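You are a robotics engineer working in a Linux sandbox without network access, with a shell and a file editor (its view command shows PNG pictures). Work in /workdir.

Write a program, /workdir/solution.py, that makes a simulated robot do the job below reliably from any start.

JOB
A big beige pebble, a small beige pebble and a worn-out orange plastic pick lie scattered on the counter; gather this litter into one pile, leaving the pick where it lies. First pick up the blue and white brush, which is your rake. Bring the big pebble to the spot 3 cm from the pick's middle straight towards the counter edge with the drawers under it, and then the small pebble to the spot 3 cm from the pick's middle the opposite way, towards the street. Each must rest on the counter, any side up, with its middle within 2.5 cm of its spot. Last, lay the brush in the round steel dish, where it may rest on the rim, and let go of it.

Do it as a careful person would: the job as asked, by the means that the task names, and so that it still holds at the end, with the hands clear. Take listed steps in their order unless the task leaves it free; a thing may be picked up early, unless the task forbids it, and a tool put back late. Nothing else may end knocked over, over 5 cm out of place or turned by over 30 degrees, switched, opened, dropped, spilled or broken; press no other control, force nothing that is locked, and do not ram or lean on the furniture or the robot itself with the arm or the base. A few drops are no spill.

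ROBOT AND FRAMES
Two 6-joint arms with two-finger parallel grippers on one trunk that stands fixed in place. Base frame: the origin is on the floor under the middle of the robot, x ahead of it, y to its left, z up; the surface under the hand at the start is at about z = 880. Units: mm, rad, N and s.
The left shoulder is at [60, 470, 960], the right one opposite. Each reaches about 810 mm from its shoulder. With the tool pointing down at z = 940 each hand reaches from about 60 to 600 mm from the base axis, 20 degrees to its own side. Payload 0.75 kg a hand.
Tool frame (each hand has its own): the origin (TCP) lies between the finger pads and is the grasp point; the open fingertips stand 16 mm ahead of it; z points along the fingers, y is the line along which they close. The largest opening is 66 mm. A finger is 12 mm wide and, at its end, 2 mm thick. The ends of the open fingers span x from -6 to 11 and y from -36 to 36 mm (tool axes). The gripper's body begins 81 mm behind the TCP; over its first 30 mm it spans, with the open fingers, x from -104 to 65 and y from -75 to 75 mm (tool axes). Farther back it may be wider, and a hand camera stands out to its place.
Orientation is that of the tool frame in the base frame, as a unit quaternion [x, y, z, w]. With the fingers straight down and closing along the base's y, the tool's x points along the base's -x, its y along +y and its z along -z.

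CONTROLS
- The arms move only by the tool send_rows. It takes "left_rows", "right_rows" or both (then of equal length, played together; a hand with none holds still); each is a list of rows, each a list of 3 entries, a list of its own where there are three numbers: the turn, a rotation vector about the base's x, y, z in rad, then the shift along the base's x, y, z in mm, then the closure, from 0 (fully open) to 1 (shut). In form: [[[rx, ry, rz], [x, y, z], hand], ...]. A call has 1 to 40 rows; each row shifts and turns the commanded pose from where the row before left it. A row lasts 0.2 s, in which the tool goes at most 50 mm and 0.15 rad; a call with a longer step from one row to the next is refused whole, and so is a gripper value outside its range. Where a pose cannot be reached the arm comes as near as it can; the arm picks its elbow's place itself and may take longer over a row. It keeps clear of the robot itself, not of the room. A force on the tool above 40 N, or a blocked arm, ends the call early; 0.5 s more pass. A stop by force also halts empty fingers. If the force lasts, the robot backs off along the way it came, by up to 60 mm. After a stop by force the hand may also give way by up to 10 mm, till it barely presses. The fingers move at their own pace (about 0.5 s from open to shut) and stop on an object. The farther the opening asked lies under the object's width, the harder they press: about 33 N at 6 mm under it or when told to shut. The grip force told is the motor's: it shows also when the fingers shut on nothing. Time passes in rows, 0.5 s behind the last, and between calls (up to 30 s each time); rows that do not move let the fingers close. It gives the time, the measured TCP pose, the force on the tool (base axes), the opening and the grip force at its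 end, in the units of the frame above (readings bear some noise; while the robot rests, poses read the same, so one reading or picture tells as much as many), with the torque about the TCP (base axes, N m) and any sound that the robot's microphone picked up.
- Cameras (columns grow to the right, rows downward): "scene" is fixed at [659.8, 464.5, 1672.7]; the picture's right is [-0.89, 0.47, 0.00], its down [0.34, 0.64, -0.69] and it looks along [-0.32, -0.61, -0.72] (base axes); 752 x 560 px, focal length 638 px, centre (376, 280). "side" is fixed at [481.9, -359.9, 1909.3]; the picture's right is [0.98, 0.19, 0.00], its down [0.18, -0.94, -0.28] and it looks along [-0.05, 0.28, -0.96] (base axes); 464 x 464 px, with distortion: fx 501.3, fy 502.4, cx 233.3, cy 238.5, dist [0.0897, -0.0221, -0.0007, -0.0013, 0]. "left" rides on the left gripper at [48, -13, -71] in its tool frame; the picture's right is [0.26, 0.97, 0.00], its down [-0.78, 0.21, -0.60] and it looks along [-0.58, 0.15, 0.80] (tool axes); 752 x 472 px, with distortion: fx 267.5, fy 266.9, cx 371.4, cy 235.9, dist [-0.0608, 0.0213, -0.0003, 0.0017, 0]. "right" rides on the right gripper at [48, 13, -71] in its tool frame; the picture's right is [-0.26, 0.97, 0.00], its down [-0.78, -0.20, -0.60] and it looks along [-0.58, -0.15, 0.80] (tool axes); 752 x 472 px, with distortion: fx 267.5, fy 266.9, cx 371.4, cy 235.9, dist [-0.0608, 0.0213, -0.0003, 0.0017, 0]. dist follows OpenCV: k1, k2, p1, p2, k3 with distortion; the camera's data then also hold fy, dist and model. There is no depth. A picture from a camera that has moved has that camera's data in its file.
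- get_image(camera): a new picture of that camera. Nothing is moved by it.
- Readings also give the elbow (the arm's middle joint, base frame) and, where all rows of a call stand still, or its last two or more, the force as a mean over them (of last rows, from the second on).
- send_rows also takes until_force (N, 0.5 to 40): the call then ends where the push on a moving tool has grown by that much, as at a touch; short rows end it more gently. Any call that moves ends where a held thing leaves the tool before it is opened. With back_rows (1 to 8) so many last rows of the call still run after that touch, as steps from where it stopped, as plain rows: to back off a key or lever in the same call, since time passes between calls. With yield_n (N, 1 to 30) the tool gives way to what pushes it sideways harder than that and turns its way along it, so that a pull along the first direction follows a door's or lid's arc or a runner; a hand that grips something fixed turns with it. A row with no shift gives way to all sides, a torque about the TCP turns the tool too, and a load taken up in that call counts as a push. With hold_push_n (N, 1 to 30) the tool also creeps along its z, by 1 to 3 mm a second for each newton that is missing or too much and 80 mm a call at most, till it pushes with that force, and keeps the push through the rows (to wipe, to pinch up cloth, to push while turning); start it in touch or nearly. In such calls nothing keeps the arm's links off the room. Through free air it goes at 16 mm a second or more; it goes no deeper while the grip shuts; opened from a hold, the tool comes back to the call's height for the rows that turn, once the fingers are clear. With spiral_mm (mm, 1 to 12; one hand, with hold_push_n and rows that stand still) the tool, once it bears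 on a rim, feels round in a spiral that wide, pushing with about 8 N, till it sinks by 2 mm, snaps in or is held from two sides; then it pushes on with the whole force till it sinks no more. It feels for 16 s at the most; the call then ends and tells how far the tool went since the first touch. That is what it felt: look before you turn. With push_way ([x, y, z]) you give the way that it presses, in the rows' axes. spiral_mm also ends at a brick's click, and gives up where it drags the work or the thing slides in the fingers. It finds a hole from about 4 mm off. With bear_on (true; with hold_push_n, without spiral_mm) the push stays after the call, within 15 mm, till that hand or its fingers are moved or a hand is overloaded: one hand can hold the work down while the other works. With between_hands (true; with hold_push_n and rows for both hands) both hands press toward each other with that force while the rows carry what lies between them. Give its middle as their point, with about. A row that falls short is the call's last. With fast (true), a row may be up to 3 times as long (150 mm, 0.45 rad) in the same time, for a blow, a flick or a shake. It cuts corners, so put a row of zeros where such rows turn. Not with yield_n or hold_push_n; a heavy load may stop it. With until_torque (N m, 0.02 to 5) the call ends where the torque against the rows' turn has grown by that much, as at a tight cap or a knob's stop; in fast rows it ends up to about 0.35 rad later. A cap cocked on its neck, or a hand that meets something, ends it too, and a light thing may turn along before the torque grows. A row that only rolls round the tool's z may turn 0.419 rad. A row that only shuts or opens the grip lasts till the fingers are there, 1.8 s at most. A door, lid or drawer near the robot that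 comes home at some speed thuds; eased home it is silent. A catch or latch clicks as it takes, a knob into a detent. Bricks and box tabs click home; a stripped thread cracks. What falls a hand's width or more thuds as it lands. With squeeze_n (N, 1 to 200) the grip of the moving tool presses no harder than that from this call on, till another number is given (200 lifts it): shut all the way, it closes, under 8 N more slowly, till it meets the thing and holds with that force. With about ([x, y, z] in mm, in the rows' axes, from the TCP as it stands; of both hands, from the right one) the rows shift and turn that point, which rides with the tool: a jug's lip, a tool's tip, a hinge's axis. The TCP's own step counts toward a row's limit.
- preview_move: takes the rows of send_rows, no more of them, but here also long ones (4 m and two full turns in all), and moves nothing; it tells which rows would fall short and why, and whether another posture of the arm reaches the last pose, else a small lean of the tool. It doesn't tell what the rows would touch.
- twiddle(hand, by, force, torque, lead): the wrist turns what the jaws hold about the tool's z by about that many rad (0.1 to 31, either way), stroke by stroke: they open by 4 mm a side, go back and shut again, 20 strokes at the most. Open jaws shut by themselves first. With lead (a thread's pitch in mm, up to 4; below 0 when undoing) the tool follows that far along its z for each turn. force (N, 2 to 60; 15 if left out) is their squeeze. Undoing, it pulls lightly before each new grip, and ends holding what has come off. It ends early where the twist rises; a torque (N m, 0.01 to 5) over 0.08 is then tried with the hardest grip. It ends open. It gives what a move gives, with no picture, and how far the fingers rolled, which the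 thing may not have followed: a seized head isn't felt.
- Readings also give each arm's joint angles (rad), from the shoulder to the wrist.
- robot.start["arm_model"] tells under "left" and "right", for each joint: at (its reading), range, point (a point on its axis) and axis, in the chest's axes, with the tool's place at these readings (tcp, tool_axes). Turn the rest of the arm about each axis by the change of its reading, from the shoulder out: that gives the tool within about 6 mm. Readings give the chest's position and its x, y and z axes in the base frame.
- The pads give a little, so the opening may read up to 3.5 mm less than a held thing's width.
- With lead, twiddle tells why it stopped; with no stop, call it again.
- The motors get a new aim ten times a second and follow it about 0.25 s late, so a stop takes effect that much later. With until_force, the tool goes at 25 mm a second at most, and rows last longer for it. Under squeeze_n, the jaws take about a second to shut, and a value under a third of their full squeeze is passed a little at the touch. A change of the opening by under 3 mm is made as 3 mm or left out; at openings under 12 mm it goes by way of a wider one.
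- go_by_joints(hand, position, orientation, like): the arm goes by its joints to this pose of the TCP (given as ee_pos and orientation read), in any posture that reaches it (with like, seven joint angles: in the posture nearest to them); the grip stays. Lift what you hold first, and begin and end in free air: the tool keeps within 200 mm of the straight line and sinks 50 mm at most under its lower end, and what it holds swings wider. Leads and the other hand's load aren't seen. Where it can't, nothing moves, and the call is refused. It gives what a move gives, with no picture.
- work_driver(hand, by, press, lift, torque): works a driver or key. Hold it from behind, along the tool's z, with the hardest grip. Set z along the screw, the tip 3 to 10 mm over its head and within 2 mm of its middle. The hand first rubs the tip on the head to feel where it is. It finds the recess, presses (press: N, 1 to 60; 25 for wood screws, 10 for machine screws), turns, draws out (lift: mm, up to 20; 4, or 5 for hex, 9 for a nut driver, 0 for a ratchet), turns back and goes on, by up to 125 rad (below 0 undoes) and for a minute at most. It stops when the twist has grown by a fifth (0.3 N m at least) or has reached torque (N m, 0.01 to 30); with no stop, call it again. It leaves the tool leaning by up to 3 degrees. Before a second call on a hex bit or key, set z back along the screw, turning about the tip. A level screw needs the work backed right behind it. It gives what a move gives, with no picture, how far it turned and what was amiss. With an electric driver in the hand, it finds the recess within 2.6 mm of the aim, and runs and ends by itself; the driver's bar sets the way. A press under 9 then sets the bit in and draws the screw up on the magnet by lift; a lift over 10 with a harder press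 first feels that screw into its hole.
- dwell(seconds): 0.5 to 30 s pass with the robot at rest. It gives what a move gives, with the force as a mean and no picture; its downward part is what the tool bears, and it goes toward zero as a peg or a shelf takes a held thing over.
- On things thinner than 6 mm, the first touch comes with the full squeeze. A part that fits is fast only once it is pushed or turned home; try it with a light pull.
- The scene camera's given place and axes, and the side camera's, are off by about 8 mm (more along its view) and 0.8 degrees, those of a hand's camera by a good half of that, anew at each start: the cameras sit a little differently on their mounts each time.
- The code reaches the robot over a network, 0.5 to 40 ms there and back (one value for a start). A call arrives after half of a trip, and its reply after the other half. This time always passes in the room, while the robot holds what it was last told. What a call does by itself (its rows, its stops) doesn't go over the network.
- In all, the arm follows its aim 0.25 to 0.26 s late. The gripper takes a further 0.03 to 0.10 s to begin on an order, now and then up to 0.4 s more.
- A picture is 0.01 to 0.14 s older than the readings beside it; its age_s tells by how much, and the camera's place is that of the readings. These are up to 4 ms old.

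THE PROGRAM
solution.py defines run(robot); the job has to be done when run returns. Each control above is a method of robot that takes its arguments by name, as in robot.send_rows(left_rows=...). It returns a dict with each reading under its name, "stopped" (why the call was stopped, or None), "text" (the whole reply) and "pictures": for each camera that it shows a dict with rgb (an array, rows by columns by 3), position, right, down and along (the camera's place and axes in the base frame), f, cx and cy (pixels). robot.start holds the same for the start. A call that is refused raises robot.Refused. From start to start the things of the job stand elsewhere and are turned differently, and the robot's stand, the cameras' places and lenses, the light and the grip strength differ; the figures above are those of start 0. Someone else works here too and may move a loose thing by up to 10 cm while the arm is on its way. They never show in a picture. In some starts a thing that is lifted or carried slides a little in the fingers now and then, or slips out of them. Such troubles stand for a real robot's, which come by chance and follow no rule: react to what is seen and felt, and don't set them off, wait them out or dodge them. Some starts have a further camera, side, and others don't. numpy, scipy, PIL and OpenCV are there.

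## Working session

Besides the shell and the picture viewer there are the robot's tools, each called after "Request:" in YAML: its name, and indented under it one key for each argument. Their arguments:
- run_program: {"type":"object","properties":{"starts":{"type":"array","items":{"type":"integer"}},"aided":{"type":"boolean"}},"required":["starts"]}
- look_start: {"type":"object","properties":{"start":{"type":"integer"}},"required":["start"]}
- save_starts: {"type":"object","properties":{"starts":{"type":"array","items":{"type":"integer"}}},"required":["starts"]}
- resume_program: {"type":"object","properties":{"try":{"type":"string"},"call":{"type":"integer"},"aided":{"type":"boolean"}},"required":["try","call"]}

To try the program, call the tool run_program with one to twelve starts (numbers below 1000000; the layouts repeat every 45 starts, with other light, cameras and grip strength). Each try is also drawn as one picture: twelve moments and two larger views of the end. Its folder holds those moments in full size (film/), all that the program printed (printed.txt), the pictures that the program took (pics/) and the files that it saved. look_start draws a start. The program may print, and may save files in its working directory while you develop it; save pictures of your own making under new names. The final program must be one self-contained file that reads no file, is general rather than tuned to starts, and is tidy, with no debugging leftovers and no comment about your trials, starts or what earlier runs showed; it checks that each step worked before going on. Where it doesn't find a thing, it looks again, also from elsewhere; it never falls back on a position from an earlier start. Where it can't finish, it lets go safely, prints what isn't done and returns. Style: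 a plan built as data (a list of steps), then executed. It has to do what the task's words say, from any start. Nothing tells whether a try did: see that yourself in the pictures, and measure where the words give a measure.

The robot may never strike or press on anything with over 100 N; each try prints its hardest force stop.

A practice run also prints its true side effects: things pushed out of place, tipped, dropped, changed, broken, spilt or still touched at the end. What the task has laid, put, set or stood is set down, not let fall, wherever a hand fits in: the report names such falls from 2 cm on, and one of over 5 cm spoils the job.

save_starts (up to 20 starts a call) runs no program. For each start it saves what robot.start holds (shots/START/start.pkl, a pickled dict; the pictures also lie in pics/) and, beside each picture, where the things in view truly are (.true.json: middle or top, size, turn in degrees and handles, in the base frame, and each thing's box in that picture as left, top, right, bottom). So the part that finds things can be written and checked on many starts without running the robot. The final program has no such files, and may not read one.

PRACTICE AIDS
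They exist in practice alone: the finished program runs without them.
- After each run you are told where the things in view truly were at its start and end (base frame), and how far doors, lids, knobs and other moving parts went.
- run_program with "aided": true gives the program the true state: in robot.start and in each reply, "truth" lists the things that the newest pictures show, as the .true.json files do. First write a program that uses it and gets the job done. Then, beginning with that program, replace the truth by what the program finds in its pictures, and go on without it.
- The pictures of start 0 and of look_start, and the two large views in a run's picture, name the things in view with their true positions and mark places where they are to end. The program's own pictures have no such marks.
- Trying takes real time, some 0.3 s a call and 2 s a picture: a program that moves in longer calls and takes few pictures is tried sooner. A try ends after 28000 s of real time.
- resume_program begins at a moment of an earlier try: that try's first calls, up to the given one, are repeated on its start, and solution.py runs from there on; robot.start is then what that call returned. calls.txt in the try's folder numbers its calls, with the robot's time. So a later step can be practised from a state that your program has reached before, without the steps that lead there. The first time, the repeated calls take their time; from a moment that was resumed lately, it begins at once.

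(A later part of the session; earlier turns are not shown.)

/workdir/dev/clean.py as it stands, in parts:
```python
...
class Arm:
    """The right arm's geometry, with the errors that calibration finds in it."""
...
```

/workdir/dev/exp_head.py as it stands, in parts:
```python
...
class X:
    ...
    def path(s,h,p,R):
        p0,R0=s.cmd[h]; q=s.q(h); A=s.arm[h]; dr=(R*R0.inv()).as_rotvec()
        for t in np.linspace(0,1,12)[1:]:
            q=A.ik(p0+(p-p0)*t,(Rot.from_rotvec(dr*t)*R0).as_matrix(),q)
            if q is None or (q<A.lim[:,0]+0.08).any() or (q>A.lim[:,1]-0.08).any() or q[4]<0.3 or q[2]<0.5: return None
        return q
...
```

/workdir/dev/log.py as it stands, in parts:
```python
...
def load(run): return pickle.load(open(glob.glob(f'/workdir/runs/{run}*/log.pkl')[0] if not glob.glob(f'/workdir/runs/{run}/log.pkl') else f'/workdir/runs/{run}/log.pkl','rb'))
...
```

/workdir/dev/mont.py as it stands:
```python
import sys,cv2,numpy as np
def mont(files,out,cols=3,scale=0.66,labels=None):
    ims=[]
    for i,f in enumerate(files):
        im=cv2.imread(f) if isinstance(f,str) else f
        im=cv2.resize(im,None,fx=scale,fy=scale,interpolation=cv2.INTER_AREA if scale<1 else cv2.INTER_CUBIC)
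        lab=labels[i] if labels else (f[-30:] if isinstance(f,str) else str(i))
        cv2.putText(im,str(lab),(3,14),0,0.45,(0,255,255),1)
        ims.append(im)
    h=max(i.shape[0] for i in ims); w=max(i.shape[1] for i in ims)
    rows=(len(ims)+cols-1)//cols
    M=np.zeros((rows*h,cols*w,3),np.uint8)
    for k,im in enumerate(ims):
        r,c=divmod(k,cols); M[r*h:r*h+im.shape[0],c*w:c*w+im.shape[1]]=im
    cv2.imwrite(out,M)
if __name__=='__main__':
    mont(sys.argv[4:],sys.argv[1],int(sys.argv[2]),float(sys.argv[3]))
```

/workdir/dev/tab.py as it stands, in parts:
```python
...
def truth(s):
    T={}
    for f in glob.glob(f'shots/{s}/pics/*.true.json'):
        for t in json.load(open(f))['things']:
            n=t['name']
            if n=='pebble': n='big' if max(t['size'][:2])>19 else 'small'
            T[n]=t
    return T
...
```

```bash
cd /workdir && ls dev && cat dev/build.sh dev/ed.py dev/sum.py dev/log.py dev/t11.py dev/t15.py; ls; ls runs 2>/dev/null | head -50
```

```text
an1.py
build.sh
cal_007_start17.pkl
cal_007_start2.pkl
cal_007_start20.pkl
cal_007_start26.pkl
cam.py
clean.py
ed.py
exp2.py
exp3.py
exp4.py
exp5.py
exp_head.py
feat_007_start17.pkl
feat_007_start2.pkl
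feat_007_start20.pkl
feat_007_start26.pkl
kin.py
log.py
mont.py
rec.py
rows.pkl
see.py
sum.py
t1.py
t10.py
t11.py
t12.py
t13.py
t14.py
t15.py
t16.py
t17.py
t18.py
t19.py
t2.py
t20.py
t21.py
t3.py
t4.py
t5.py
t6.py
t7.py
t8.py
t9.py
tab.py
tail.py
#!/bin/bash
cd /workdir
cat src/a_base.py src/b_see.py src/c_move.py src/d_plan.py src/e_job.py > dev/clean.py
if [ "$1" = final ]; then cp dev/clean.py solution.py; else cat dev/clean.py dev/rec.py dev/tail.py $1 > solution.py; fi
python3 -m py_compile solution.py && rm -rf __pycache__
def sub(f,a,b):
    f={'A':'src/a_base.py','B':'src/b_see.py','C':'src/c_move.py','D':'src/d_plan.py','E':'src/e_job.py'}.get(f,f)
    s=open(f).read(); assert s.count(a)==1,(f,a,s.count(a)); open(f,'w').write(s.replace(a,b))
def between(f,a,b,new):
    f={'A':'src/a_base.py','B':'src/b_see.py','C':'src/c_move.py','D':'src/d_plan.py','E':'src/e_job.py'}.get(f,f)
    s=open(f).read(); i=s.index(a); j=s.index(b,i); open(f,'w').write(s[:i]+new+s[j:])
exec(open('/workdir/dev/log.py').read().split("if __name__")[0])
import os
for d in sorted(sum((glob.glob(f'/workdir/runs/{a}*') for a in sys.argv[1:]),[])):
    run=os.path.basename(d)
    if not os.path.exists(d+'/log.pkl'): print(run,'no log'); continue
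    L=load(run); T={}; T0={}; leans=[]; strokes=[]; looks=0; stops=[]; moved=[]; arm=Arm(L[0][2]); touch=[]; last={}; maxF=0
    for i,(n,k,r) in enumerate(L):
        things(r,T)
        for m in T:
            T0.setdefault(m,T[m]); c=np.array(T[m]['centre'][:2])
            if m in('pick','dish') and m in last and norm(c-last[m])>1.5: moved.append('%s%+d,%+d@%d'%(m,*(c-last[m]),i))
            last[m]=c
        if 'errors' in k: arm.set_errors(k['errors'])
        if n=='mark:look':
            looks+=1; g=k['grip']; s='%.0f/%.0f'%(np.degrees(g[0]),g[1]) if g else '-'
            if g and k.get('blind'): s+='?'
            if not leans or leans[-1][0]!=s: leans.append([s,0])
            leans[-1][1]+=1
        if n=='mark:next_stroke': strokes.append(k['name'][0])
        if n=='send_rows':
            if r['stopped']: stops.append('%d:%s'%(i,r['stopped'][28:60]))
            rows=k.get('right_rows')
            if rows and len(rows)==3 and rows[-1][2]==1 and rows[0][2]<1:
                q=arm.stated_joints((np.array(r['right_ee_pos']),Rotation.from_quat(r['right_orientation']).as_matrix())); p=arm.pose(q)
                touch.append('tip%.1f w%.1f'%((p[0]+p[1]@FINGERTIP)[2]-880,r['right_width']))
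    o='%s %3.0fs looks %d strokes %s'%(run,r.get('clock',0) or [x[2] for x in L if 'clock' in x[2]][-1]['clock'],looks,''.join(strokes))
    if 'pick' in T:
        pk=np.array(T['pick']['centre'][:2]); o+=' | '+' '.join('%s %.0f'%(m,norm(np.array(T[m]['centre'][:2])-pk-[SPOT[m],0])) for m in SPOT)
        o+=' brush-dish %.0f t%d'%(norm(np.array(T['brush']['centre'][:2])-T['dish']['centre'][:2]),T['brush']['tilt'])
    print(o,'|',' '.join(moved),'|',' '.join(touch),'|',' '.join(stops))
    print('    ',' '.join('%s%s'%(a,'x%d'%b if b>1 else '') for a,b in leans[1:]))
    p=[l.strip() for l in open(d+'/printed.txt') if not l.startswith('Both')]
    if p: print('    ',' '.join(p).replace('Trying again','T'))
import sys,pickle,glob; sys.path.insert(0,'/workdir/dev')
exec(open('/workdir/dev/clean.py').read())
from mont import mont
np.set_printoptions(suppress=True,precision=1,linewidth=220)
def load(run): return pickle.load(open(glob.glob(f'/workdir/runs/{run}*/log.pkl')[0] if not glob.glob(f'/workdir/runs/{run}/log.pkl') else f'/workdir/runs/{run}/log.pkl','rb'))
def things(r,T):
    for t in r.get('truth',[]):
        n={'board brush':'brush','orange opening pick':'pick','steel parts dish':'dish'}.get(t['name'])
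        if t['name']=='pebble': n='big' if max(t['size'])>19 else 'small'
        if n: T[n]=t
def shots(L):
    """(index, Shot, state) for every picture, with the calibration of its time"""
    arm=Arm(L[0][2]); out=[]
    for i,(n,k,r) in enumerate(L):
        if n=='get_image':
            st=next((kk for nn,kk,_ in L[i:] if 'errors' in kk),None)
            p=dict(r['pictures']['right']); p['rgb']=cv2.imdecode(p['png'],1)
            if st: arm.set_errors(st['errors'])
            q=arm.joints_of_picture(p); s=Shot(p,arm.camera(arm.pose(q))); s.joints=q; s.mount=arm.mount; out.append((i,s,st))
    return out
def timeline(L,a=0,b=10**9,verbose=True):
    T={}; clock=0; last=''; arm=Arm(L[0][2]); w=0
    for i,(n,k,r) in enumerate(L):
        things(r,T); clock=r.get('clock',clock); w=r.get('right_width',w)
        tr=' '.join('%s %d,%d'%(m,*T[m]['centre'][:2]) for m in('big','small','pick') if m in T)
        br=T.get('brush'); br='br %d,%d,%d y%d t%d foot%d'%(*br['centre'],br['yaw'],br['tilt'],br['foot_top_z'][0]-880) if br else ''
        if not a<=i<=b: last=tr; continue
        o=None
        if 'errors' in k: arm.set_errors(k['errors'])
        g=k.get('grip'); gs='grip %.1f %.1f'%(np.degrees(g[0]),g[1]) if g else ''
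        if n=='send_rows' and (r['stopped'] or verbose>1): o='rows %d close %.2f w %.1f F %s %s'%(len(k.get('right_rows',[])),k.get('right_rows',[[0,0,0]])[0][2],w,r['right_wrist_force'],r['stopped'])
        if n=='mark:look' and verbose: o='look z%.0f w%.1f %s %s'%(arm.pose(k['q'])[0][2],w,gs,br)
        if n=='mark:go' and verbose>1: o='go z%.1f err %s %s'%(k['target'][0][2],arm.pose(k['q'])[0]-k['target'][0],br)
        if n in('mark:find','mark:survey','mark:find_dish'): o=n[5:]+' '+' '.join('%s %d,%d'%(m,*p) for m,p in k['places'].items())+(' edge %.0f %.3f'%k['edge'] if 'survey' in n else '')
        if n=='mark:next_stroke': o='STROKE %s %s->%s h%.0f r%.0f s%.0f'%(k['name'],k['start'],k['end'],np.degrees(bearing(k['axes'][:,0])),np.degrees(np.arcsin(k['axes'][2,1])),np.degrees(-np.arcsin(k['axes'][2,0])))
        if n=='mark:lay_down': o='laid '+br
        if o: print('%3d %3.0fs %s'%(i,clock,o),('   TRUE '+tr) if tr!=last else ''); last=tr
if __name__=='__main__':
    timeline(load(sys.argv[1]),*map(int,sys.argv[2:]))
import sys,pickle,time; sys.path.insert(0,'dev')
exec(''.join(open('src/%s.py'%n).read() for n in('a_base','b_see','c_move','d_plan')))
from tab import truth
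np.set_printoptions(suppress=True,precision=0,linewidth=200)
def fake_grip(arm,lean,at=42,h=6):
    pose=posed(aimed(0.,0.,lean).T,[at,0,h],PAD); rays=unit((carried(pose,BLUE_ENDS)-arm.mount[0])*[1,0,1])
    return Grip(arm.mount[0],rays,lean,h)
for s in (map(int,sys.argv[1:]) if len(sys.argv)>1 else range(45)):
    T=truth(s); arm=Arm(pickle.load(open(f'shots/{s}/start.pkl','rb'))); P=Planner(arm); P.headroom=0
    P.edge=(T['repair counter']['centre'][0]-403,0.)
    for k,n in dict(big='big',small='small',pick='orange opening pick',dish='steel parts dish').items(): P.places[k]=np.array(T[n]['centre'][:2],float)
    P.places['pick']+=[2.3,0]
    b=T['board brush']; h=np.radians(b['yaw']); mid=np.array(b['centre'][:2])-35.5*way(h)
    t=time.time(); o='%2d '%s
    try:
        g=P.grasp(mid,h); lean=np.arcsin(g[1][:2,2]@way(h)); o+='lean %.2f clr %.0f '%(lean,P.clearance(g,working=True))
        P.grip=fake_grip(arm,max(lean,0.5) if lean<0.4 else lean)
        for name in('big','small'):
            o+='| '
            for k in range(12):
                if norm(P.places[name]-P.spot(name))<10: break
                axes,first,last,end=P.next_stroke(name); c=P.stroke(name,P.places[name],end)[0]
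                o+='%.0f@%.0f h%.0f r%.0f s%.0f c%.1f; '%(norm(end-P.places[name]),np.degrees(bearing(end-P.places[name])),np.degrees(bearing(axes[:,0])),np.degrees(np.arcsin(axes[2,1])),np.degrees(-np.arcsin(axes[2,0])),c)
                P.places[name]=end
        d=P.dish_place(); B=compose(d,P.grip.pose); o+='| dish h%.0f s%.0f tip %.0f clr %.0f'%(np.degrees(bearing(B[1][:,0])),np.degrees(-np.arcsin(B[1][2,0])),norm((B[0]+190*B[1][:,0])[:2]-P.places['dish']),P.clearance(d,['dish'],True))
    except Trouble as e: o+=' TROUBLE '+str(e)
    print(o,'t%.1f'%(time.time()-t),flush=True)
exec(open('dev/t11.py').read().split("for s in")[0])
for s in map(int,sys.argv[1:]):
    T=truth(s); arm=Arm(pickle.load(open(f'shots/{s}/start.pkl','rb'))); o='%2d dish %d,%d '%(s,*T['steel parts dish']['centre'][:2])
    for lean in (0.3,0.45,0.6):
        P=Planner(arm); P.headroom=0
        P.edge=(T['repair counter']['centre'][0]-403,0.)
        for k,n in dict(big='big',small='small',pick='orange opening pick',dish='steel parts dish').items(): P.places[k]=np.array(T[n]['centre'][:2],float)
        P.places['pick']+=[2.3,0]
        P.grip=fake_grip(arm,lean,38); o+=' || '
        try:
            for name in('big','small'):
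                C=0
                for k in range(12):
                    if norm(P.places[name]-P.spot(name))<10: break
                    axes,first,last,end=P.next_stroke(name); C+=P.stroke(name,P.places[name],end)[0]
                    P.places[name]=end
                o+='%d:%.0f '%(k,C)
        except Trouble as e: o+='RAKE-TROUBLE '
        try:
            d=P.dish_place(); B=compose(d,P.grip.pose); o+='h%.0f s%.0f tip %.0f clr %.0f sl %.2f'%(np.degrees(bearing(B[1][:,0])),np.degrees(-np.arcsin(B[1][2,0])),norm((B[0]+190*B[1][:,0])[:2]-P.places['dish']),P.clearance(d,['dish'],True),arm.slack(arm.joints(raised(d,55))))
        except Trouble as e: o+='DISH-TROUBLE'
    print(o,flush=True)
dev
pics
runs
shots
solution.py
src
src_v1
start0
view
004_start5
005_start1
005_start5
005_start9
006_start1
006_start5
007_start17
007_start2
007_start20
007_start26
008_start1
008_start2
008_start5
008_start9
009_start1
009_start2
009_start5
009_start9
010_start0
010_start23
010_start3
010_start5
010_start8
010_start9
011_start49
011_start51
011_start52
011_start55
011_start56
011_start57
011_start58
011_start59
011_start60
011_start61
011_start63
011_start64
```

```bash
cd /workdir && cat dev/tab.py dev/rec.py dev/tail.py; python3 - <<'E'
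import sys; sys.path.insert(0,'dev')
from tab import truth
import numpy as np
for s in range(45):
    T=truth(s)
    b=T['board brush']
    o='%2d edge %d'%(s,T['repair counter']['centre'][0]-403)
    for k,n in dict(big='big',small='small',pick='orange opening pick',dish='steel parts dish').items(): o+=' %s %d,%d'%(k,*T[n]['centre'][:2])
    o+=' brush %d,%d y%d'%(*b['centre'][:2],b['yaw'])
    o+=' counter y %d size %s'%(T['repair counter']['centre'][1],T['repair counter']['size'])
    print(o)
print(list(T))
E
```

```text
import json,pickle,glob,os
import numpy as np
def truth(s):
    T={}
    for f in glob.glob(f'shots/{s}/pics/*.true.json'):
        for t in json.load(open(f))['things']:
            n=t['name']
            if n=='pebble': n='big' if max(t['size'][:2])>19 else 'small'
            T[n]=t
    return T
if __name__=='__main__':
  for s in range(60):
    T=truth(s); d=pickle.load(open(f'shots/{s}/start.pkl','rb'))
    def g(n):
        t=T.get(n)
        if not t: return '---'
        return '%4d %4d y%4d'%(t['centre'][0],t['centre'][1],t.get('yaw',0))
    print('%2d'%s,'br',g('board brush'),'| big',g('big'),'| sm',g('small'),'| pk',g('orange opening pick'),'| dish',g('steel parts dish'),'| ctr',g('repair counter'),T['repair counter']['foot_top_z'][1],'| bot',g('cleaning alcohol bottle')[:9],'| heat',g('screen heater'), 'side' in d['pictures'])


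class Rec:
    def __init__(s,robot): s._r=robot; s.start=robot.start; s.Refused=robot.Refused; s.LOG=[('start',{},robot.start)]
    def __getattr__(s,name):
        f=getattr(s._r,name)
        def g(**k):
            r=f(**k); c={a:b for a,b in r.items() if a not in('text','pictures')}
            c['pictures']={n:{a:b for a,b in p.items() if a!='rgb'} for n,p in r.get('pictures',{}).items()}
            for n,p in r.get('pictures',{}).items(): c['pictures'][n]['png']=cv2.imencode('.png',p['rgb'])[1]
            if r.get('stopped'): c['text']=r['text']
            s.LOG.append((name,k,c)); return r
        return g
    def mark(s,tag,**k): s.LOG.append(('mark:'+tag,k,{}))
    def save(s):
        import pickle; pickle.dump(s.LOG,open('log.pkl','wb'))


_run=run
def _wrap(cls,name,show):
    f=getattr(cls,name)
    def g(self,*a,**k):
        r=f(self,*a,**k); REC.mark(name,**show(self,r,*a,**k)); return r
    setattr(cls,name,g)
def _state(j):
    g=j.planner.grip
    return dict(places={k:v.copy() for k,v in j.places.items()},errors=j.arm.errors.copy(),edge=j.planner.edge,grip=(g.lean,g.at,g.height,g.span) if g else None,heading=j.brush_heading,blind=g.blind_looks if g else 0,q=j.hand.q.copy())
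_wrap(Job,'look',lambda j,r:_state(j))
_wrap(Job,'find',lambda j,r,*n:dict(_state(j),names=n))
_wrap(Job,'find_dish',lambda j,r:_state(j))
_wrap(Job,'survey',lambda j,r:_state(j))
_wrap(Job,'go',lambda j,r,pose,step:dict(_state(j),target=pose))
_wrap(Job,'sweep',lambda j,r,axes,first,last:dict(_state(j),axes=axes,first=first,last=last))
_wrap(Job,'lay_down',lambda j,r,pose:_state(j))
_wrap(Planner,'next_stroke',lambda p,r,name:dict(name=name,start=p.places[name].copy(),end=r[3],axes=r[0]))
def run(robot):
    global REC
    REC=Rec(robot)
    try: _run(REC)
    finally: REC.save()
 0 edge 283 big 321,92 small 554,8 pick 411,-139 dish 701,-174 brush 512,-318 y-107 counter y 226 size [1753.0, 811.0, 882.0]
 1 edge 233 big 263,137 small 419,61 pick 314,-63 dish 576,-262 brush 383,-311 y-62 counter y 126 size [1753.0, 811.0, 882.0]
 2 edge 233 big 288,26 small 362,94 pick 366,-40 dish 645,-222 brush 331,-377 y-20 counter y 176 size [1753.0, 811.0, 882.0]
 3 edge 283 big 305,-74 small 385,104 pick 452,-79 dish 724,-204 brush 361,-410 y135 counter y 176 size [1753.0, 811.0, 882.0]
 4 edge 233 big 425,137 small 377,124 pick 422,-154 dish 664,-200 brush 299,-268 y-131 counter y 176 size [1753.0, 811.0, 882.0]
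 5 edge 233 big 417,0 small 354,83 pick 363,-125 dish 668,-264 brush 340,-230 y5 counter y 126 size [1753.0, 811.0, 882.0]
 6 edge 233 big 302,240 small 430,2 pick 401,-152 dish 581,-162 brush 298,-289 y84 counter y 226 size [1753.0, 811.0, 882.0]
 7 edge 283 big 393,145 small 496,133 pick 394,-281 dish 654,-262 brush 439,-350 y180 counter y 126 size [1753.0, 811.0, 882.0]
 8 edge 233 big 381,33 small 318,-18 pick 489,-30 dish 588,-226 brush 303,-155 y77 counter y 176 size [1753.0, 811.0, 882.0]
 9 edge 233 big 388,151 small 485,-39 pick 419,46 dish 647,-207 brush 390,-217 y109 counter y 176 size [1753.0, 811.0, 882.0]
10 edge 233 big 243,-18 small 362,-40 pick 321,-215 dish 567,-212 brush 401,-372 y-61 counter y 176 size [1753.0, 811.0, 882.0]
11 edge 233 big 356,154 small 471,90 pick 391,-21 dish 640,-214 brush 265,-349 y-115 counter y 176 size [1753.0, 811.0, 882.0]
12 edge 233 big 258,39 small 452,166 pick 419,19 dish 579,-189 brush 370,-132 y-151 counter y 226 size [1753.0, 811.0, 882.0]
13 edge 283 big 340,8 small 354,58 pick 537,-102 dish 640,-245 brush 384,-231 y-44 counter y 126 size [1753.0, 811.0, 882.0]
14 edge 233 big 327,24 small 324,153 pick 463,-6 dish 523,-154 brush 337,-334 y27 counter y 226 size [1753.0, 811.0, 882.0]
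15 edge 283 big 458,17 small 372,100 pick 378,-95 dish 640,-145 brush 310,-161 y86 counter y 226 size [1753.0, 811.0, 882.0]
16 edge 283 big 401,91 small 491,102 pick 448,-70 dish 688,-173 brush 332,-265 y-116 counter y 226 size [1753.0, 811.0, 882.0]
17 edge 233 big 374,106 small 474,39 pick 391,-17 dish 566,-239 brush 433,-168 y103 counter y 176 size [1753.0, 811.0, 882.0]
18 edge 233 big 368,110 small 280,46 pick 402,-67 dish 648,-265 brush 287,-453 y140 counter y 126 size [1753.0, 811.0, 882.0]
19 edge 233 big 282,29 small 511,13 pick 328,-42 dish 661,-169 brush 317,-284 y-78 counter y 226 size [1753.0, 811.0, 882.0]
20 edge 233 big 347,-85 small 387,-62 pick 281,-85 dish 583,-228 brush 359,-191 y-160 counter y 176 size [1753.0, 811.0, 882.0]
21 edge 233 big 308,91 small 495,-31 pick 324,-131 dish 648,-277 brush 362,-310 y-151 counter y 126 size [1753.0, 811.0, 882.0]
22 edge 233 big 281,102 small 430,103 pick 354,-87 dish 632,-254 brush 303,-296 y-146 counter y 126 size [1753.0, 811.0, 882.0]
23 edge 233 big 445,18 small 531,43 pick 458,-184 dish 626,-216 brush 322,-310 y-148 counter y 176 size [1753.0, 811.0, 882.0]
24 edge 233 big 327,-37 small 437,69 pick 361,-143 dish 616,-188 brush 409,-283 y-126 counter y 226 size [1753.0, 811.0, 882.0]
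25 edge 233 big 412,176 small 355,124 pick 421,1 dish 602,-165 brush 358,-265 y175 counter y 226 size [1753.0, 811.0, 882.0]
26 edge 233 big 356,150 small 338,-24 pick 404,-119 dish 574,-217 brush 353,-184 y-71 counter y 176 size [1753.0, 811.0, 882.0]
27 edge 283 big 318,-19 small 449,35 pick 483,-179 dish 666,-210 brush 406,-385 y52 counter y 176 size [1753.0, 811.0, 882.0]
28 edge 233 big 431,84 small 391,156 pick 390,17 dish 590,-145 brush 365,-190 y56 counter y 226 size [1753.0, 811.0, 882.0]
29 edge 283 big 413,-1 small 437,80 pick 526,-47 dish 608,-273 brush 448,-231 y108 counter y 126 size [1753.0, 811.0, 882.0]
30 edge 233 big 260,116 small 466,17 pick 424,-94 dish 667,-214 brush 297,-389 y-154 counter y 176 size [1753.0, 811.0, 882.0]
31 edge 233 big 414,39 small 347,-15 pick 451,-86 dish 597,-271 brush 426,-454 y47 counter y 126 size [1753.0, 811.0, 882.0]
32 edge 283 big 318,65 small 451,-31 pick 356,-135 dish 701,-270 brush 451,-412 y-92 counter y 126 size [1753.0, 811.0, 882.0]
33 edge 283 big 421,64 small 328,80 pick 504,14 dish 721,-219 brush 440,-248 y-106 counter y 176 size [1753.0, 811.0, 882.0]
34 edge 283 big 345,198 small 529,-9 pick 378,31 dish 661,-153 brush 337,-256 y-55 counter y 226 size [1753.0, 811.0, 882.0]
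35 edge 233 big 390,-124 small 415,126 pick 353,-270 dish 605,-256 brush 421,-393 y154 counter y 126 size [1753.0, 811.0, 882.0]
36 edge 233 big 403,114 small 334,76 pick 429,-83 dish 595,-209 brush 335,-159 y-77 counter y 176 size [1753.0, 811.0, 882.0]
37 edge 283 big 414,176 small 463,175 pick 436,-2 dish 607,-226 brush 463,-263 y94 counter y 176 size [1753.0, 811.0, 882.0]
38 edge 233 big 280,79 small 458,-44 pick 299,-68 dish 609,-272 brush 373,-283 y-93 counter y 126 size [1753.0, 811.0, 882.0]
39 edge 283 big 416,95 small 487,-6 pick 398,-164 dish 679,-176 brush 452,-369 y52 counter y 226 size [1753.0, 811.0, 882.0]
40 edge 233 big 346,43 small 290,89 pick 429,-32 dish 578,-227 brush 427,-253 y-64 counter y 176 size [1753.0, 811.0, 882.0]
41 edge 233 big 317,73 small 447,7 pick 332,-118 dish 630,-279 brush 453,-207 y-38 counter y 126 size [1753.0, 811.0, 882.0]
42 edge 233 big 278,112 small 338,89 pick 428,-223 dish 581,-266 brush 377,-400 y-177 counter y 126 size [1753.0, 811.0, 882.0]
43 edge 233 big 294,104 small 416,76 pick 289,-10 dish 633,-213 brush 349,-392 y-55 counter y 176 size [1753.0, 811.0, 882.0]
44 edge 233 big 320,90 small 350,-75 pick 465,-229 dish 612,-266 brush 407,-369 y165 counter y 126 size [1753.0, 811.0, 882.0]
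['board brush', 'big', 'repair counter', 'small', 'steel parts dish', 'lower board', 'gold precision screwdriver', 'black back cover', 'orange opening pick', 'opened silver phone', 'gold screwdriver swivel cap', 'lid', 'silver foil battery', 'scrap of old gasket', 'sim eject pin', 'gold phone']
```

```bash
cd /workdir && for r in 49 51 55 64; do cat runs/011_start$r/printed.txt | head -5; python3 - <<E
exec(open('/workdir/dev/log.py').read().split("if __name__")[0])
np.set_printoptions(precision=2)
L=load('011_start$r')
n=0
for i,(nm,k,r) in enumerate(L):
    if nm=='send_rows' and r['stopped']:
        print(i,r['right_elbow'],r['right_joint angles'],r['right_ee_pos'],r['right_wrist_force']); n+=1
        if n>2: break
E
done
```

```text
Trying again: the arm was stopped (stopped in row 4 (right hand): the force on the tool passed its limit at 40 N (the readings are from after the stop); the commanded pose is now the measured one).
Trying again: the arm was stopped (stopped in row 25 (right hand): the force on the tool passed its limit at 40 N (the readings are from after the stop); the commanded pose is now the measured one).
Trying again: the arm was stopped (stopped in row 3 (right hand): the arm was blocked (upper arm on something outside); the commanded pose is now the measured one).
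Trying again: the arm was stopped (stopped in row 3 (right hand): the force on the tool passed its limit at 40 N (the readings are from after the stop); the commanded pose is now the measured one).
Trying again: the arm was stopped (stopped in row 3 (right hand): the arm was blocked (upper arm on something outside); the commanded pose is now the measured one).
38 [239.0, -262.0, 1096.0] [0.859, 0.916, 0.0, 0.538, 0.564, 1.246, -0.574] [410.7, 91.1, 979.1] [-14.4, -15.2, -2.4]
40 [-45.0, -628.0, 1199.9] [0.984, -0.864, 0.0, 2.159, -0.377, 1.599, 0.353] [201.4, -390.6, 1102.0] [10.7, -3.4, 2.3]
42 [-47.2, -628.0, 1198.8] [0.976, -0.869, 0.0, 2.171, -0.396, 1.614, 0.344] [201.5, -398.0, 1098.8] [10.7, -3.3, 2.6]
Trying again: the arm was stopped (stopped in row 27 (right hand): the force on the tool passed its limit at 40 N (the readings are from after the stop); the commanded pose is now the measured one).
Trying again: the arm was stopped (stopped in row 5 (right hand): the arm was blocked (upper arm on something outside); the commanded pose is now the measured one).
Trying again: the arm was stopped (stopped in row 3 (right hand): the arm was blocked (upper arm on something outside); the commanded pose is now the measured one).
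Trying again: the arm was stopped (stopped in row 3 (right hand): the arm was blocked (upper arm on something outside); the commanded pose is now the measured one).
Trying again: the arm was stopped (stopped in row 3 (right hand): the arm was blocked (upper arm on something outside); the commanded pose is now the measured one).
47 [-52.0, -579.0, 1222.9] [0.77, -0.731, 0.0, 2.489, -0.328, 0.983, 0.288] [254.2, -356.2, 992.5] [6.6, -7.4, -1.8]
49 [-75.0, -581.0, 1210.9] [0.689, -0.803, 0.0, 2.347, -0.222, 1.248, -0.213] [236.0, -379.0, 1036.2] [7.7, -15.5, 6.6]
54 [-80.1, -582.0, 1208.0] [0.677, -0.824, 0.0, 2.33, -0.211, 1.302, -0.291] [229.1, -385.7, 1041.9] [8.3, -7.7, 0.0]
Trying again: not all things were seen on the counter.
Trying again: not all things were seen on the counter.
Trying again: the arm was stopped (stopped in row 10 (right hand): the arm was blocked; the commanded pose is now the measured one).
Trying again: the arm was stopped (stopped in row 4 (right hand): the arm was blocked; the commanded pose is now the measured one).
Trying again: the arm was stopped (stopped in row 4 (right hand): the arm was blocked; the commanded pose is now the measured one).
80 [27.0, -636.1, 1214.9] [1.377, -0.782, 0.0, 2.41, -0.538, 1.031, 1.042] [189.5, -266.9, 1044.5] [-6.7, 4.0, 6.3]
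82 [33.1, -637.0, 1215.1] [1.41, -0.78, 0.0, 2.386, -0.553, 1.127, 1.122] [187.4, -276.7, 1048.5] [-2.6, 2.1, 2.3]
84 [38.0, -637.0, 1215.1] [1.438, -0.78, 0.0, 2.363, -0.56, 1.218, 1.189] [184.9, -286.5, 1051.6] [-2.9, -0.9, -0.4]
Trying again: the arm was stopped (stopped in row 12 (right hand): the arm was blocked (upper arm on something outside); the commanded pose is now the measured one).
Trying again: the arm was stopped (stopped in row 4 (right hand): the force on the tool passed its limit at 40 N (the readings are from after the stop); the commanded pose is now the measured one).
Trying again: the arm was stopped (stopped in row 4 (right hand): the force on the tool passed its limit at 40 N (the readings are from after the stop); the commanded pose is now the measured one).
Trying again: the arm was stopped (stopped in row 4 (right hand): the force on the tool passed its limit at 40 N (the readings are from after the stop); the commanded pose is now the measured one).
Trying again: the arm was stopped (stopped in row 4 (right hand): the force on the tool passed its limit at 40 N (the readings are from after the stop); the commanded pose is now the measured one).
47 [51.9, -581.8, 1244.0] [1.499, -0.572, 0.0, 2.112, -0.539, 1.302, 0.918] [175.9, -232.0, 1090.9] [-0.5, -3.0, -2.7]
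49 [52.9, -583.0, 1243.9] [1.508, -0.576, 0.0, 2.147, -0.538, 1.435, 0.808] [174.8, -262.9, 1074.1] [0.1, 3.9, -1.5]
51 [52.9, -583.0, 1243.9] [1.511, -0.576, 0.0, 2.176, -0.541, 1.529, 0.721] [174.1, -286.5, 1063.8] [-3.0, 7.2, 1.4]
```

```bash
cd /workdir && cat runs/011_start60/printed.txt; python3 dev/sum.py 010 011; python3 - <<E
exec(open('/workdir/dev/log.py').read().split("if __name__")[0])
np.set_printoptions(precision=2)
L=load('011_start60')
for i,(nm,k,r) in enumerate(L):
    if nm=='send_rows' and r['stopped']:
        print(i,r['text'][:700])
arm=Arm(L[0][2]); print(arm.lengths,arm.crook,arm.shoulder,arm.limits)
E
```

```text
Trying again: the brush has slipped out of the fingers.
Trying again: the brush has slipped out of the fingers.
Trying again: the dish does not show under the brush.
Both pebbles lie by the pick and the brush lies in the dish.
010_start0 382s looks 62 strokes bbbsssss | big 5 small 9 brush-dish 49 t21 |  | tip-0.2 w13.3 tip-0.5 w13.7 | 
     3/67 -x2 32/39x5 32/40 32/39x2 32/40x7 32/39 33/40x9 -x4
     T: not all things were seen on the counter. T: the dish does not show under the brush.
010_start23 359s looks 56 strokes bbbssss | big 5 small 4 brush-dish 34 t13 |  | tip-0.7 w13.6 tip-1.5 w13.9 | 
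     8/47 -x2 28/47x7 27/47x5 27/48x9 27/47 -x3
     T: not all things were seen on the counter.
010_start3 250s looks 45 strokes bbsss | big 1 small 4 brush-dish 45 t15 |  | tip0.2 w13.7 | 
     34/36x3 34/37 35/37 35/38x3 33/38 33/39x6 32/39 33/39x3 -x6
     T: the dish does not show under the brush. T: the brush does not lie in the dish.
010_start5 296s looks 45 strokes bbbsss | big 5 small 6 brush-dish 38 t15 |  | tip-0.5 w13.7 tip-0.5 w13.9 | 
     38/39 42/39x5 44/39x3 -x2 33/39x2 33/40x6 40/40 40/39x2 -x3
010_start8 338s looks 49 strokes bbsssss | big 4 small 10 brush-dish 29 t13 |  | tip0.5 w13.9 tip0.0 w13.9 | 
     27/42 28/42 30/42x6 34/42x5 42/41 44/41x2 -x2 28/44x2 31/44 34/44 37/44 39/44x2 43/44 -x3
010_start9 340s looks 56 strokes bbbss | big 3 small 5 brush-dish 35 t14 |  | tip-0.5 w13.9 tip-0.2 w13.6 | 
     35/43 41/43x2 41/44x4 43/44 44/45 46/45 -x2 31/42x2 33/42x4 36/42x2 36/41 -x3
     T: not all things were seen on the counter. T: the brush is no longer under the hand.
011_start49  89s looks 12 strokes  | big 293 small 288 brush-dish 371 t0 |  |  | 38:): the force on the tool passed  40:d): the force on the tool passed 42:): the arm was blocked (upper ar 44:): the force on the tool passed  46:): the arm was blocked (upper ar 48:): the force on the tool passed  50:): the force on the tool passed  52:): the force on the tool passed  54:): the force on the tool passed  56:): the arm was blocked (upper ar
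     
     T: the arm was stopped (stopped in row 4 (right hand): the force on the tool passed its limit at 40 N (the readings are from after the stop); the commanded pose is now the measured one). T: the arm was stopped (stopped in row 25 (right hand): the force on the tool passed its limit at 40 N (the readings are from after the stop); the commanded pose is now the measured one). T: the arm was stopped (stopped in row 3 (right hand): the arm was blocked (upper arm on something outside); the commanded pose is now the measured one). T: the arm was stopped (stopped in row 3 (right hand): the force on the tool passed its limit at 40 N (the readings are from after the stop); the commanded pose is now the measured one). T: the arm was stopped (stopped in row 3 (right hand): the arm was blocked (upper arm on something outside); the commanded pose is now the measured one). T: the arm was stopped (stopped in row 3 (right hand): the force on the tool passed its limit at 40 N (the readings are from after the stop); the commanded pose is now the measured one). T: the arm was stopped (stopped in row 3 (right hand): the force on the tool passed its limit at 40 N (the readings are from after the stop); the commanded pose is now the measured one). T: the arm was stopped (stopped in row 4 (right hand): the force on the tool passed its limit at 40 N (the readings are from after the stop); the commanded pose is now the measured one). T: the arm was stopped (stopped in row 3 (right hand): the force on the tool passed its limit at 40 N (the readings are from after the stop); the commanded pose is now the measured one). Stopped: the arm was stopped (stopped in row 3 (right hand): the arm was blocked (upper arm on something outside); the commanded pose is now the measured one). Not done: find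 the litter and the brush; find the dish; pick up the brush; rake the big pebble to its spot; rake the small pebble to its spot; lay the brush in the dish; see that the pile still holds; draw the hand clear.
011_start51 102s looks 16 strokes  | big 398 small 154 brush-dish 310 t0 |  |  | 47:d): the force on the tool passed 49:): the arm was blocked (upper ar 54:): the arm was blocked (upper ar 56:): the arm was blocked (upper ar 58:): the arm was blocked (upper ar 60:): the arm was blocked (upper ar 62:): the arm was blocked (upper ar 64:): the arm was blocked (upper ar 66:): the arm was blocked (upper ar 68:): the arm was blocked (upper ar
     
     T: the arm was stopped (stopped in row 27 (right hand): the force on the tool passed its limit at 40 N (the readings are from after the stop); the commanded pose is now the measured one). T: the arm was stopped (stopped in row 5 (right hand): the arm was blocked (upper arm on something outside); the commanded pose is now the measured one). T: the arm was stopped (stopped in row 3 (right hand): the arm was blocked (upper arm on something outside); the commanded pose is now the measured one). T: the arm was stopped (stopped in row 3 (right hand): the arm was blocked (upper arm on something outside); the commanded pose is now the measured one). T: the arm was stopped (stopped in row 3 (right hand): the arm was blocked (upper arm on something outside); the commanded pose is now the measured one). T: the arm was stopped (stopped in row 3 (right hand): the arm was blocked (upper arm on something outside); the commanded pose is now the measured one). T: the arm was stopped (stopped in row 3 (right hand): the arm was blocked (upper arm on something outside); the commanded pose is now the measured one). T: the arm was stopped (stopped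 in row 3 (right hand): the arm was blocked (upper arm on something outside); the commanded pose is now the measured one). T: the arm was stopped (stopped in row 3 (right hand): the arm was blocked (upper arm on something outside); the commanded pose is now the measured one). Stopped: the arm was stopped (stopped in row 3 (right hand): the arm was blocked (upper arm on something outside); the commanded pose is now the measured one). Not done: find the litter and the brush; find the dish; pick up the brush; rake the big pebble to its spot; rake the small pebble to its spot; lay the brush in the dish; see that the pile still holds; draw the hand clear.
011_start52 345s looks 55 strokes bbbbbbbsssss | big 1 small 4 brush-dish 30 t13 |  | tip0.6 w13.7 | 
     12/50 17/50x2 19/49x12 28/48 30/48 32/48 36/48 35/48x2 36/49 36/48 36/49x4 41/50x3 29/71 42/50 -x3
011_start55 149s looks 25 strokes  | big 203 small 175 brush-dish 231 t0 |  |  | 80:d): the arm was blocked; the com 82:): the arm was blocked; the comm 84:): the arm was blocked; the comm 86:): the arm was blocked; the comm 88:): the arm was blocked; the comm 90:): the arm was blocked; the comm 92:): the arm was blocked (upper ar 94:): the arm was blocked (upper ar
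     
     T: not all things were seen on the counter. T: not all things were seen on the counter. T: the arm was stopped (stopped in row 10 (right hand): the arm was blocked; the commanded pose is now the measured one). T: the arm was stopped (stopped in row 4 (right hand): the arm was blocked; the commanded pose is now the measured one). T: the arm was stopped (stopped in row 4 (right hand): the arm was blocked; the commanded pose is now the measured one). T: the arm was stopped (stopped in row 4 (right hand): the arm was blocked; the commanded pose is now the measured one). T: the arm was stopped (stopped in row 4 (right hand): the arm was blocked; the commanded pose is now the measured one). T: the arm was stopped (stopped in row 4 (right hand): the arm was blocked; the commanded pose is now the measured one). T: the arm was stopped (stopped in row 4 (right hand): the arm was blocked (upper arm on something outside); the commanded pose is now the measured one). Stopped: the arm was stopped (stopped in row 3 (right hand): the arm was blocked (upper arm on something outside); the commanded pose is now the measured one). Not done: find the litter and the brush; find the dish; pick up the brush; rake the big pebble to its spot; rake the small pebble to its spot; lay the brush in the dish; see that the pile still holds; draw the hand clear.
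011_start56 259s looks 43 strokes bbbss | big 4 small 5 brush-dish 38 t14 |  | tip-0.3 w13.8 | 
     30/38x2 30/39x5 32/38x5 37/37 39/37x3 42/36x3 -x2
011_start57 249s looks 41 strokes bbss | big 3 small 6 brush-dish 33 t17 |  | tip-0.8 w0.0 tip-0.8 w13.9 | 
     22/44x15 -x3
     T: the fingers did not close on the brush.
011_start58 322s looks 54 strokes bbbsssss | big 5 small 9 brush-dish 30 t13 |  | tip-0.6 w13.9 | 
     30/45x9 30/46x2 31/46x12 -x3
     T: not all things were seen on the counter.
011_start59 253s looks 42 strokes bbsss | big 3 small 1 brush-dish 30 t85 |  | tip-0.9 w13.6 tip-0.4 w14.0 | 
     34/41 34/40 36/40x3 39/40x4 41/40 46/39 46/40 -x2 28/41x4 28/39x2 -x2
011_start60 349s looks 56 strokes bbbsss | big 1 small 8 brush-dish 30 t14 |  | tip-0.5 w13.8 tip-0.2 w13.8 tip-1.2 w13.8 tip-0.7 w13.8 | 73:): the held thing left the tool; 206:): the held thing left the tool;
     30/43x2 32/42 33/42 35/41 41/41 41/40 45/40x2 45/40? -x6 30/43 30/44x4 32/44 31/44x2 32/44x6 34/44 -x3
     T: the brush has slipped out of the fingers. T: the brush has slipped out of the fingers. T: the dish does not show under the brush.
011_start61 243s looks 38 strokes  | big 162 small 172 brush-dish 369 t0 |  | tip-0.5 w13.7 tip-0.3 w13.7 tip-0.5 w13.7 tip-0.7 w13.7 tip-0.6 w13.7 tip-0.6 w13.7 tip-0.7 w13.7 tip-0.8 w13.7 tip-0.6 w13.7 tip-0.5 w13.7 | 
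     
     T: the fingers did not close on the brush. T: the fingers did not close on the brush. T: the fingers did not close on the brush. T: the fingers did not close on the brush. T: the fingers did not close on the brush. T: the fingers did not close on the brush. T: the fingers did not close on the brush. T: the fingers did not close on the brush. T: the fingers did not close on the brush. Stopped: the fingers did not close on the brush. Not done: pick up the brush; rake the big pebble to its spot; rake the small pebble to its spot; lay the brush in the dish; see that the pile still holds; draw the hand clear.
011_start63 340s looks 55 strokes bbbsss | big 4 small 12 brush-dish 34 t21 |  | tip-0.3 w13.6 tip-0.3 w13.6 tip-0.7 w13.6 tip-0.3 w14.1 | 
     37/39 40/39 46/37x2 -x2 34/38x4 34/39x2 35/39x4 35/40 33/40 37/39 39/38 41/38 44/37 44/37? -x5 32/44x4 33/44 -x2
     T: the fingers did not close on the brush. T: the dish does not show under the brush.
011_start64 105s looks 15 strokes  | big 73 small 163 brush-dish 414 t0 |  |  | 47:d): the arm was blocked (upper a 49:): the force on the tool passed  51:): the force on the tool passed  53:): the force on the tool passed  55:): the force on the tool passed  57:): the force on the tool passed  59:): the force on the tool passed  61:): the force on the tool passed  63:): the force on the tool passed  65:): the force on the tool passed 
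     
     T: the arm was stopped (stopped in row 12 (right hand): the arm was blocked (upper arm on something outside); the commanded pose is now the measured one). T: the arm was stopped (stopped in row 4 (right hand): the force on the tool passed its limit at 40 N (the readings are from after the stop); the commanded pose is now the measured one). T: the arm was stopped (stopped in row 4 (right hand): the force on the tool passed its limit at 40 N (the readings are from after the stop); the commanded pose is now the measured one). T: the arm was stopped (stopped in row 4 (right hand): the force on the tool passed its limit at 40 N (the readings are from after the stop); the commanded pose is now the measured one). T: the arm was stopped (stopped in row 4 (right hand): the force on the tool passed its limit at 40 N (the readings are from after the stop); the commanded pose is now the measured one). T: the arm was stopped (stopped in row 4 (right hand): the force on the tool passed its limit at 40 N (the readings are from after the stop); the commanded pose is now the measured one). T: the arm was stopped (stopped in row 4 (right hand): the force on the tool passed its limit at 40 N (the readings are from after the stop); the commanded pose is now the measured one). T: the arm was stopped (stopped in row 4 (right hand): the force on the tool passed its limit at 40 N (the readings are from after the stop); the commanded pose is now the measured one). T: the arm was stopped (stopped in row 4 (right hand): the force on the tool passed its limit at 40 N (the readings are from after the stop); the commanded pose is now the measured one). Stopped: the arm was stopped (stopped in row 4 (right hand): the force on the tool passed its limit at 40 N (the readings are from after the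 stop); the commanded pose is now the measured one). Not done: find the litter and the brush; find the dish; pick up the brush; rake the big pebble to its spot; rake the small pebble to its spot; lay the brush in the dish; see that the pile still holds; draw the hand clear.
73 clock: 114.0
left_ee_pos: [201.5, 522.9, 1105.9]
left_orientation: [0.0, 1.0, -0.006, -0.002]
left_wrist_force: [0.9, -0.6, 0.5]
left_moment: [0.02, 0.01, 0.03]
left_width: 66.0
left_gripper_force: 0.0
left_joint angles: [-0.37, -0.665, 0.0, 1.991, 0.01, 1.824, -0.368]
left_elbow: [-69.0, 420.0, 1233.0]
right_ee_pos: [305.0, -213.4, 933.0]
right_orientation: [0.713, -0.658, -0.159, -0.183]
right_wrist_force: [2.7, 1.4, 2.4]
right_moment: [-0.14, 0.13, 0.14]
right_width: 0.0
right_gripper_force: 25.9
right_joint angles: [0.592, -0.082, 0.0, 2.194, 0.555, 0.81, -1.405]
right_elbow: [89.0, -451.0, 1264.0]
right joints allow a turn about the tool's z of: [4.363, -1.571]
chest position: [-0.1, 0.
206 clock: 219.9
left_ee_pos: [201.4, 522.9, 1106.0]
left_orientation: [0.001, 1.0, -0.005, -0.001]
left_wrist_force: [0.2, -0.5, 0.2]
left_moment: [0.03, -0.01, 0.03]
left_width: 66.0
left_gripper_force: 0.0
left_joint angles: [-0.37, -0.667, 0.0, 1.991, 0.01, 1.824, -0.37]
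left_elbow: [-69.0, 420.0, 1233.0]
right_ee_pos: [412.2, -142.2, 973.4]
right_orientation: [0.849, -0.504, -0.061, -0.145]
right_wrist_force: [2.3, 1.3, 1.9]
right_moment: [-0.3, 0.25, 0.06]
right_width: 0.0
right_gripper_force: 25.4
right_joint angles: [0.66, 0.288, 0.0, 1.51, 0.243, 1.126, -1.492]
right_elbow: [173.1, -383.0, 1230.8]
right joints allow a turn about the tool's z of: [4.538, -1.571]
chest position: [-0.1, 0.
(np.float64(305.85807166069696), np.float64(300.01996600226454), np.float64(199.81466412653498)) 0.1959471669439028 [  59.9 -470.   960. ] [[-3.05  3.05]
 [-1.82  1.22]
 [ 0.03  3.11]
 [-3.05  3.05]
 [-1.83  2.2 ]
 [-3.05  3.05]]
```

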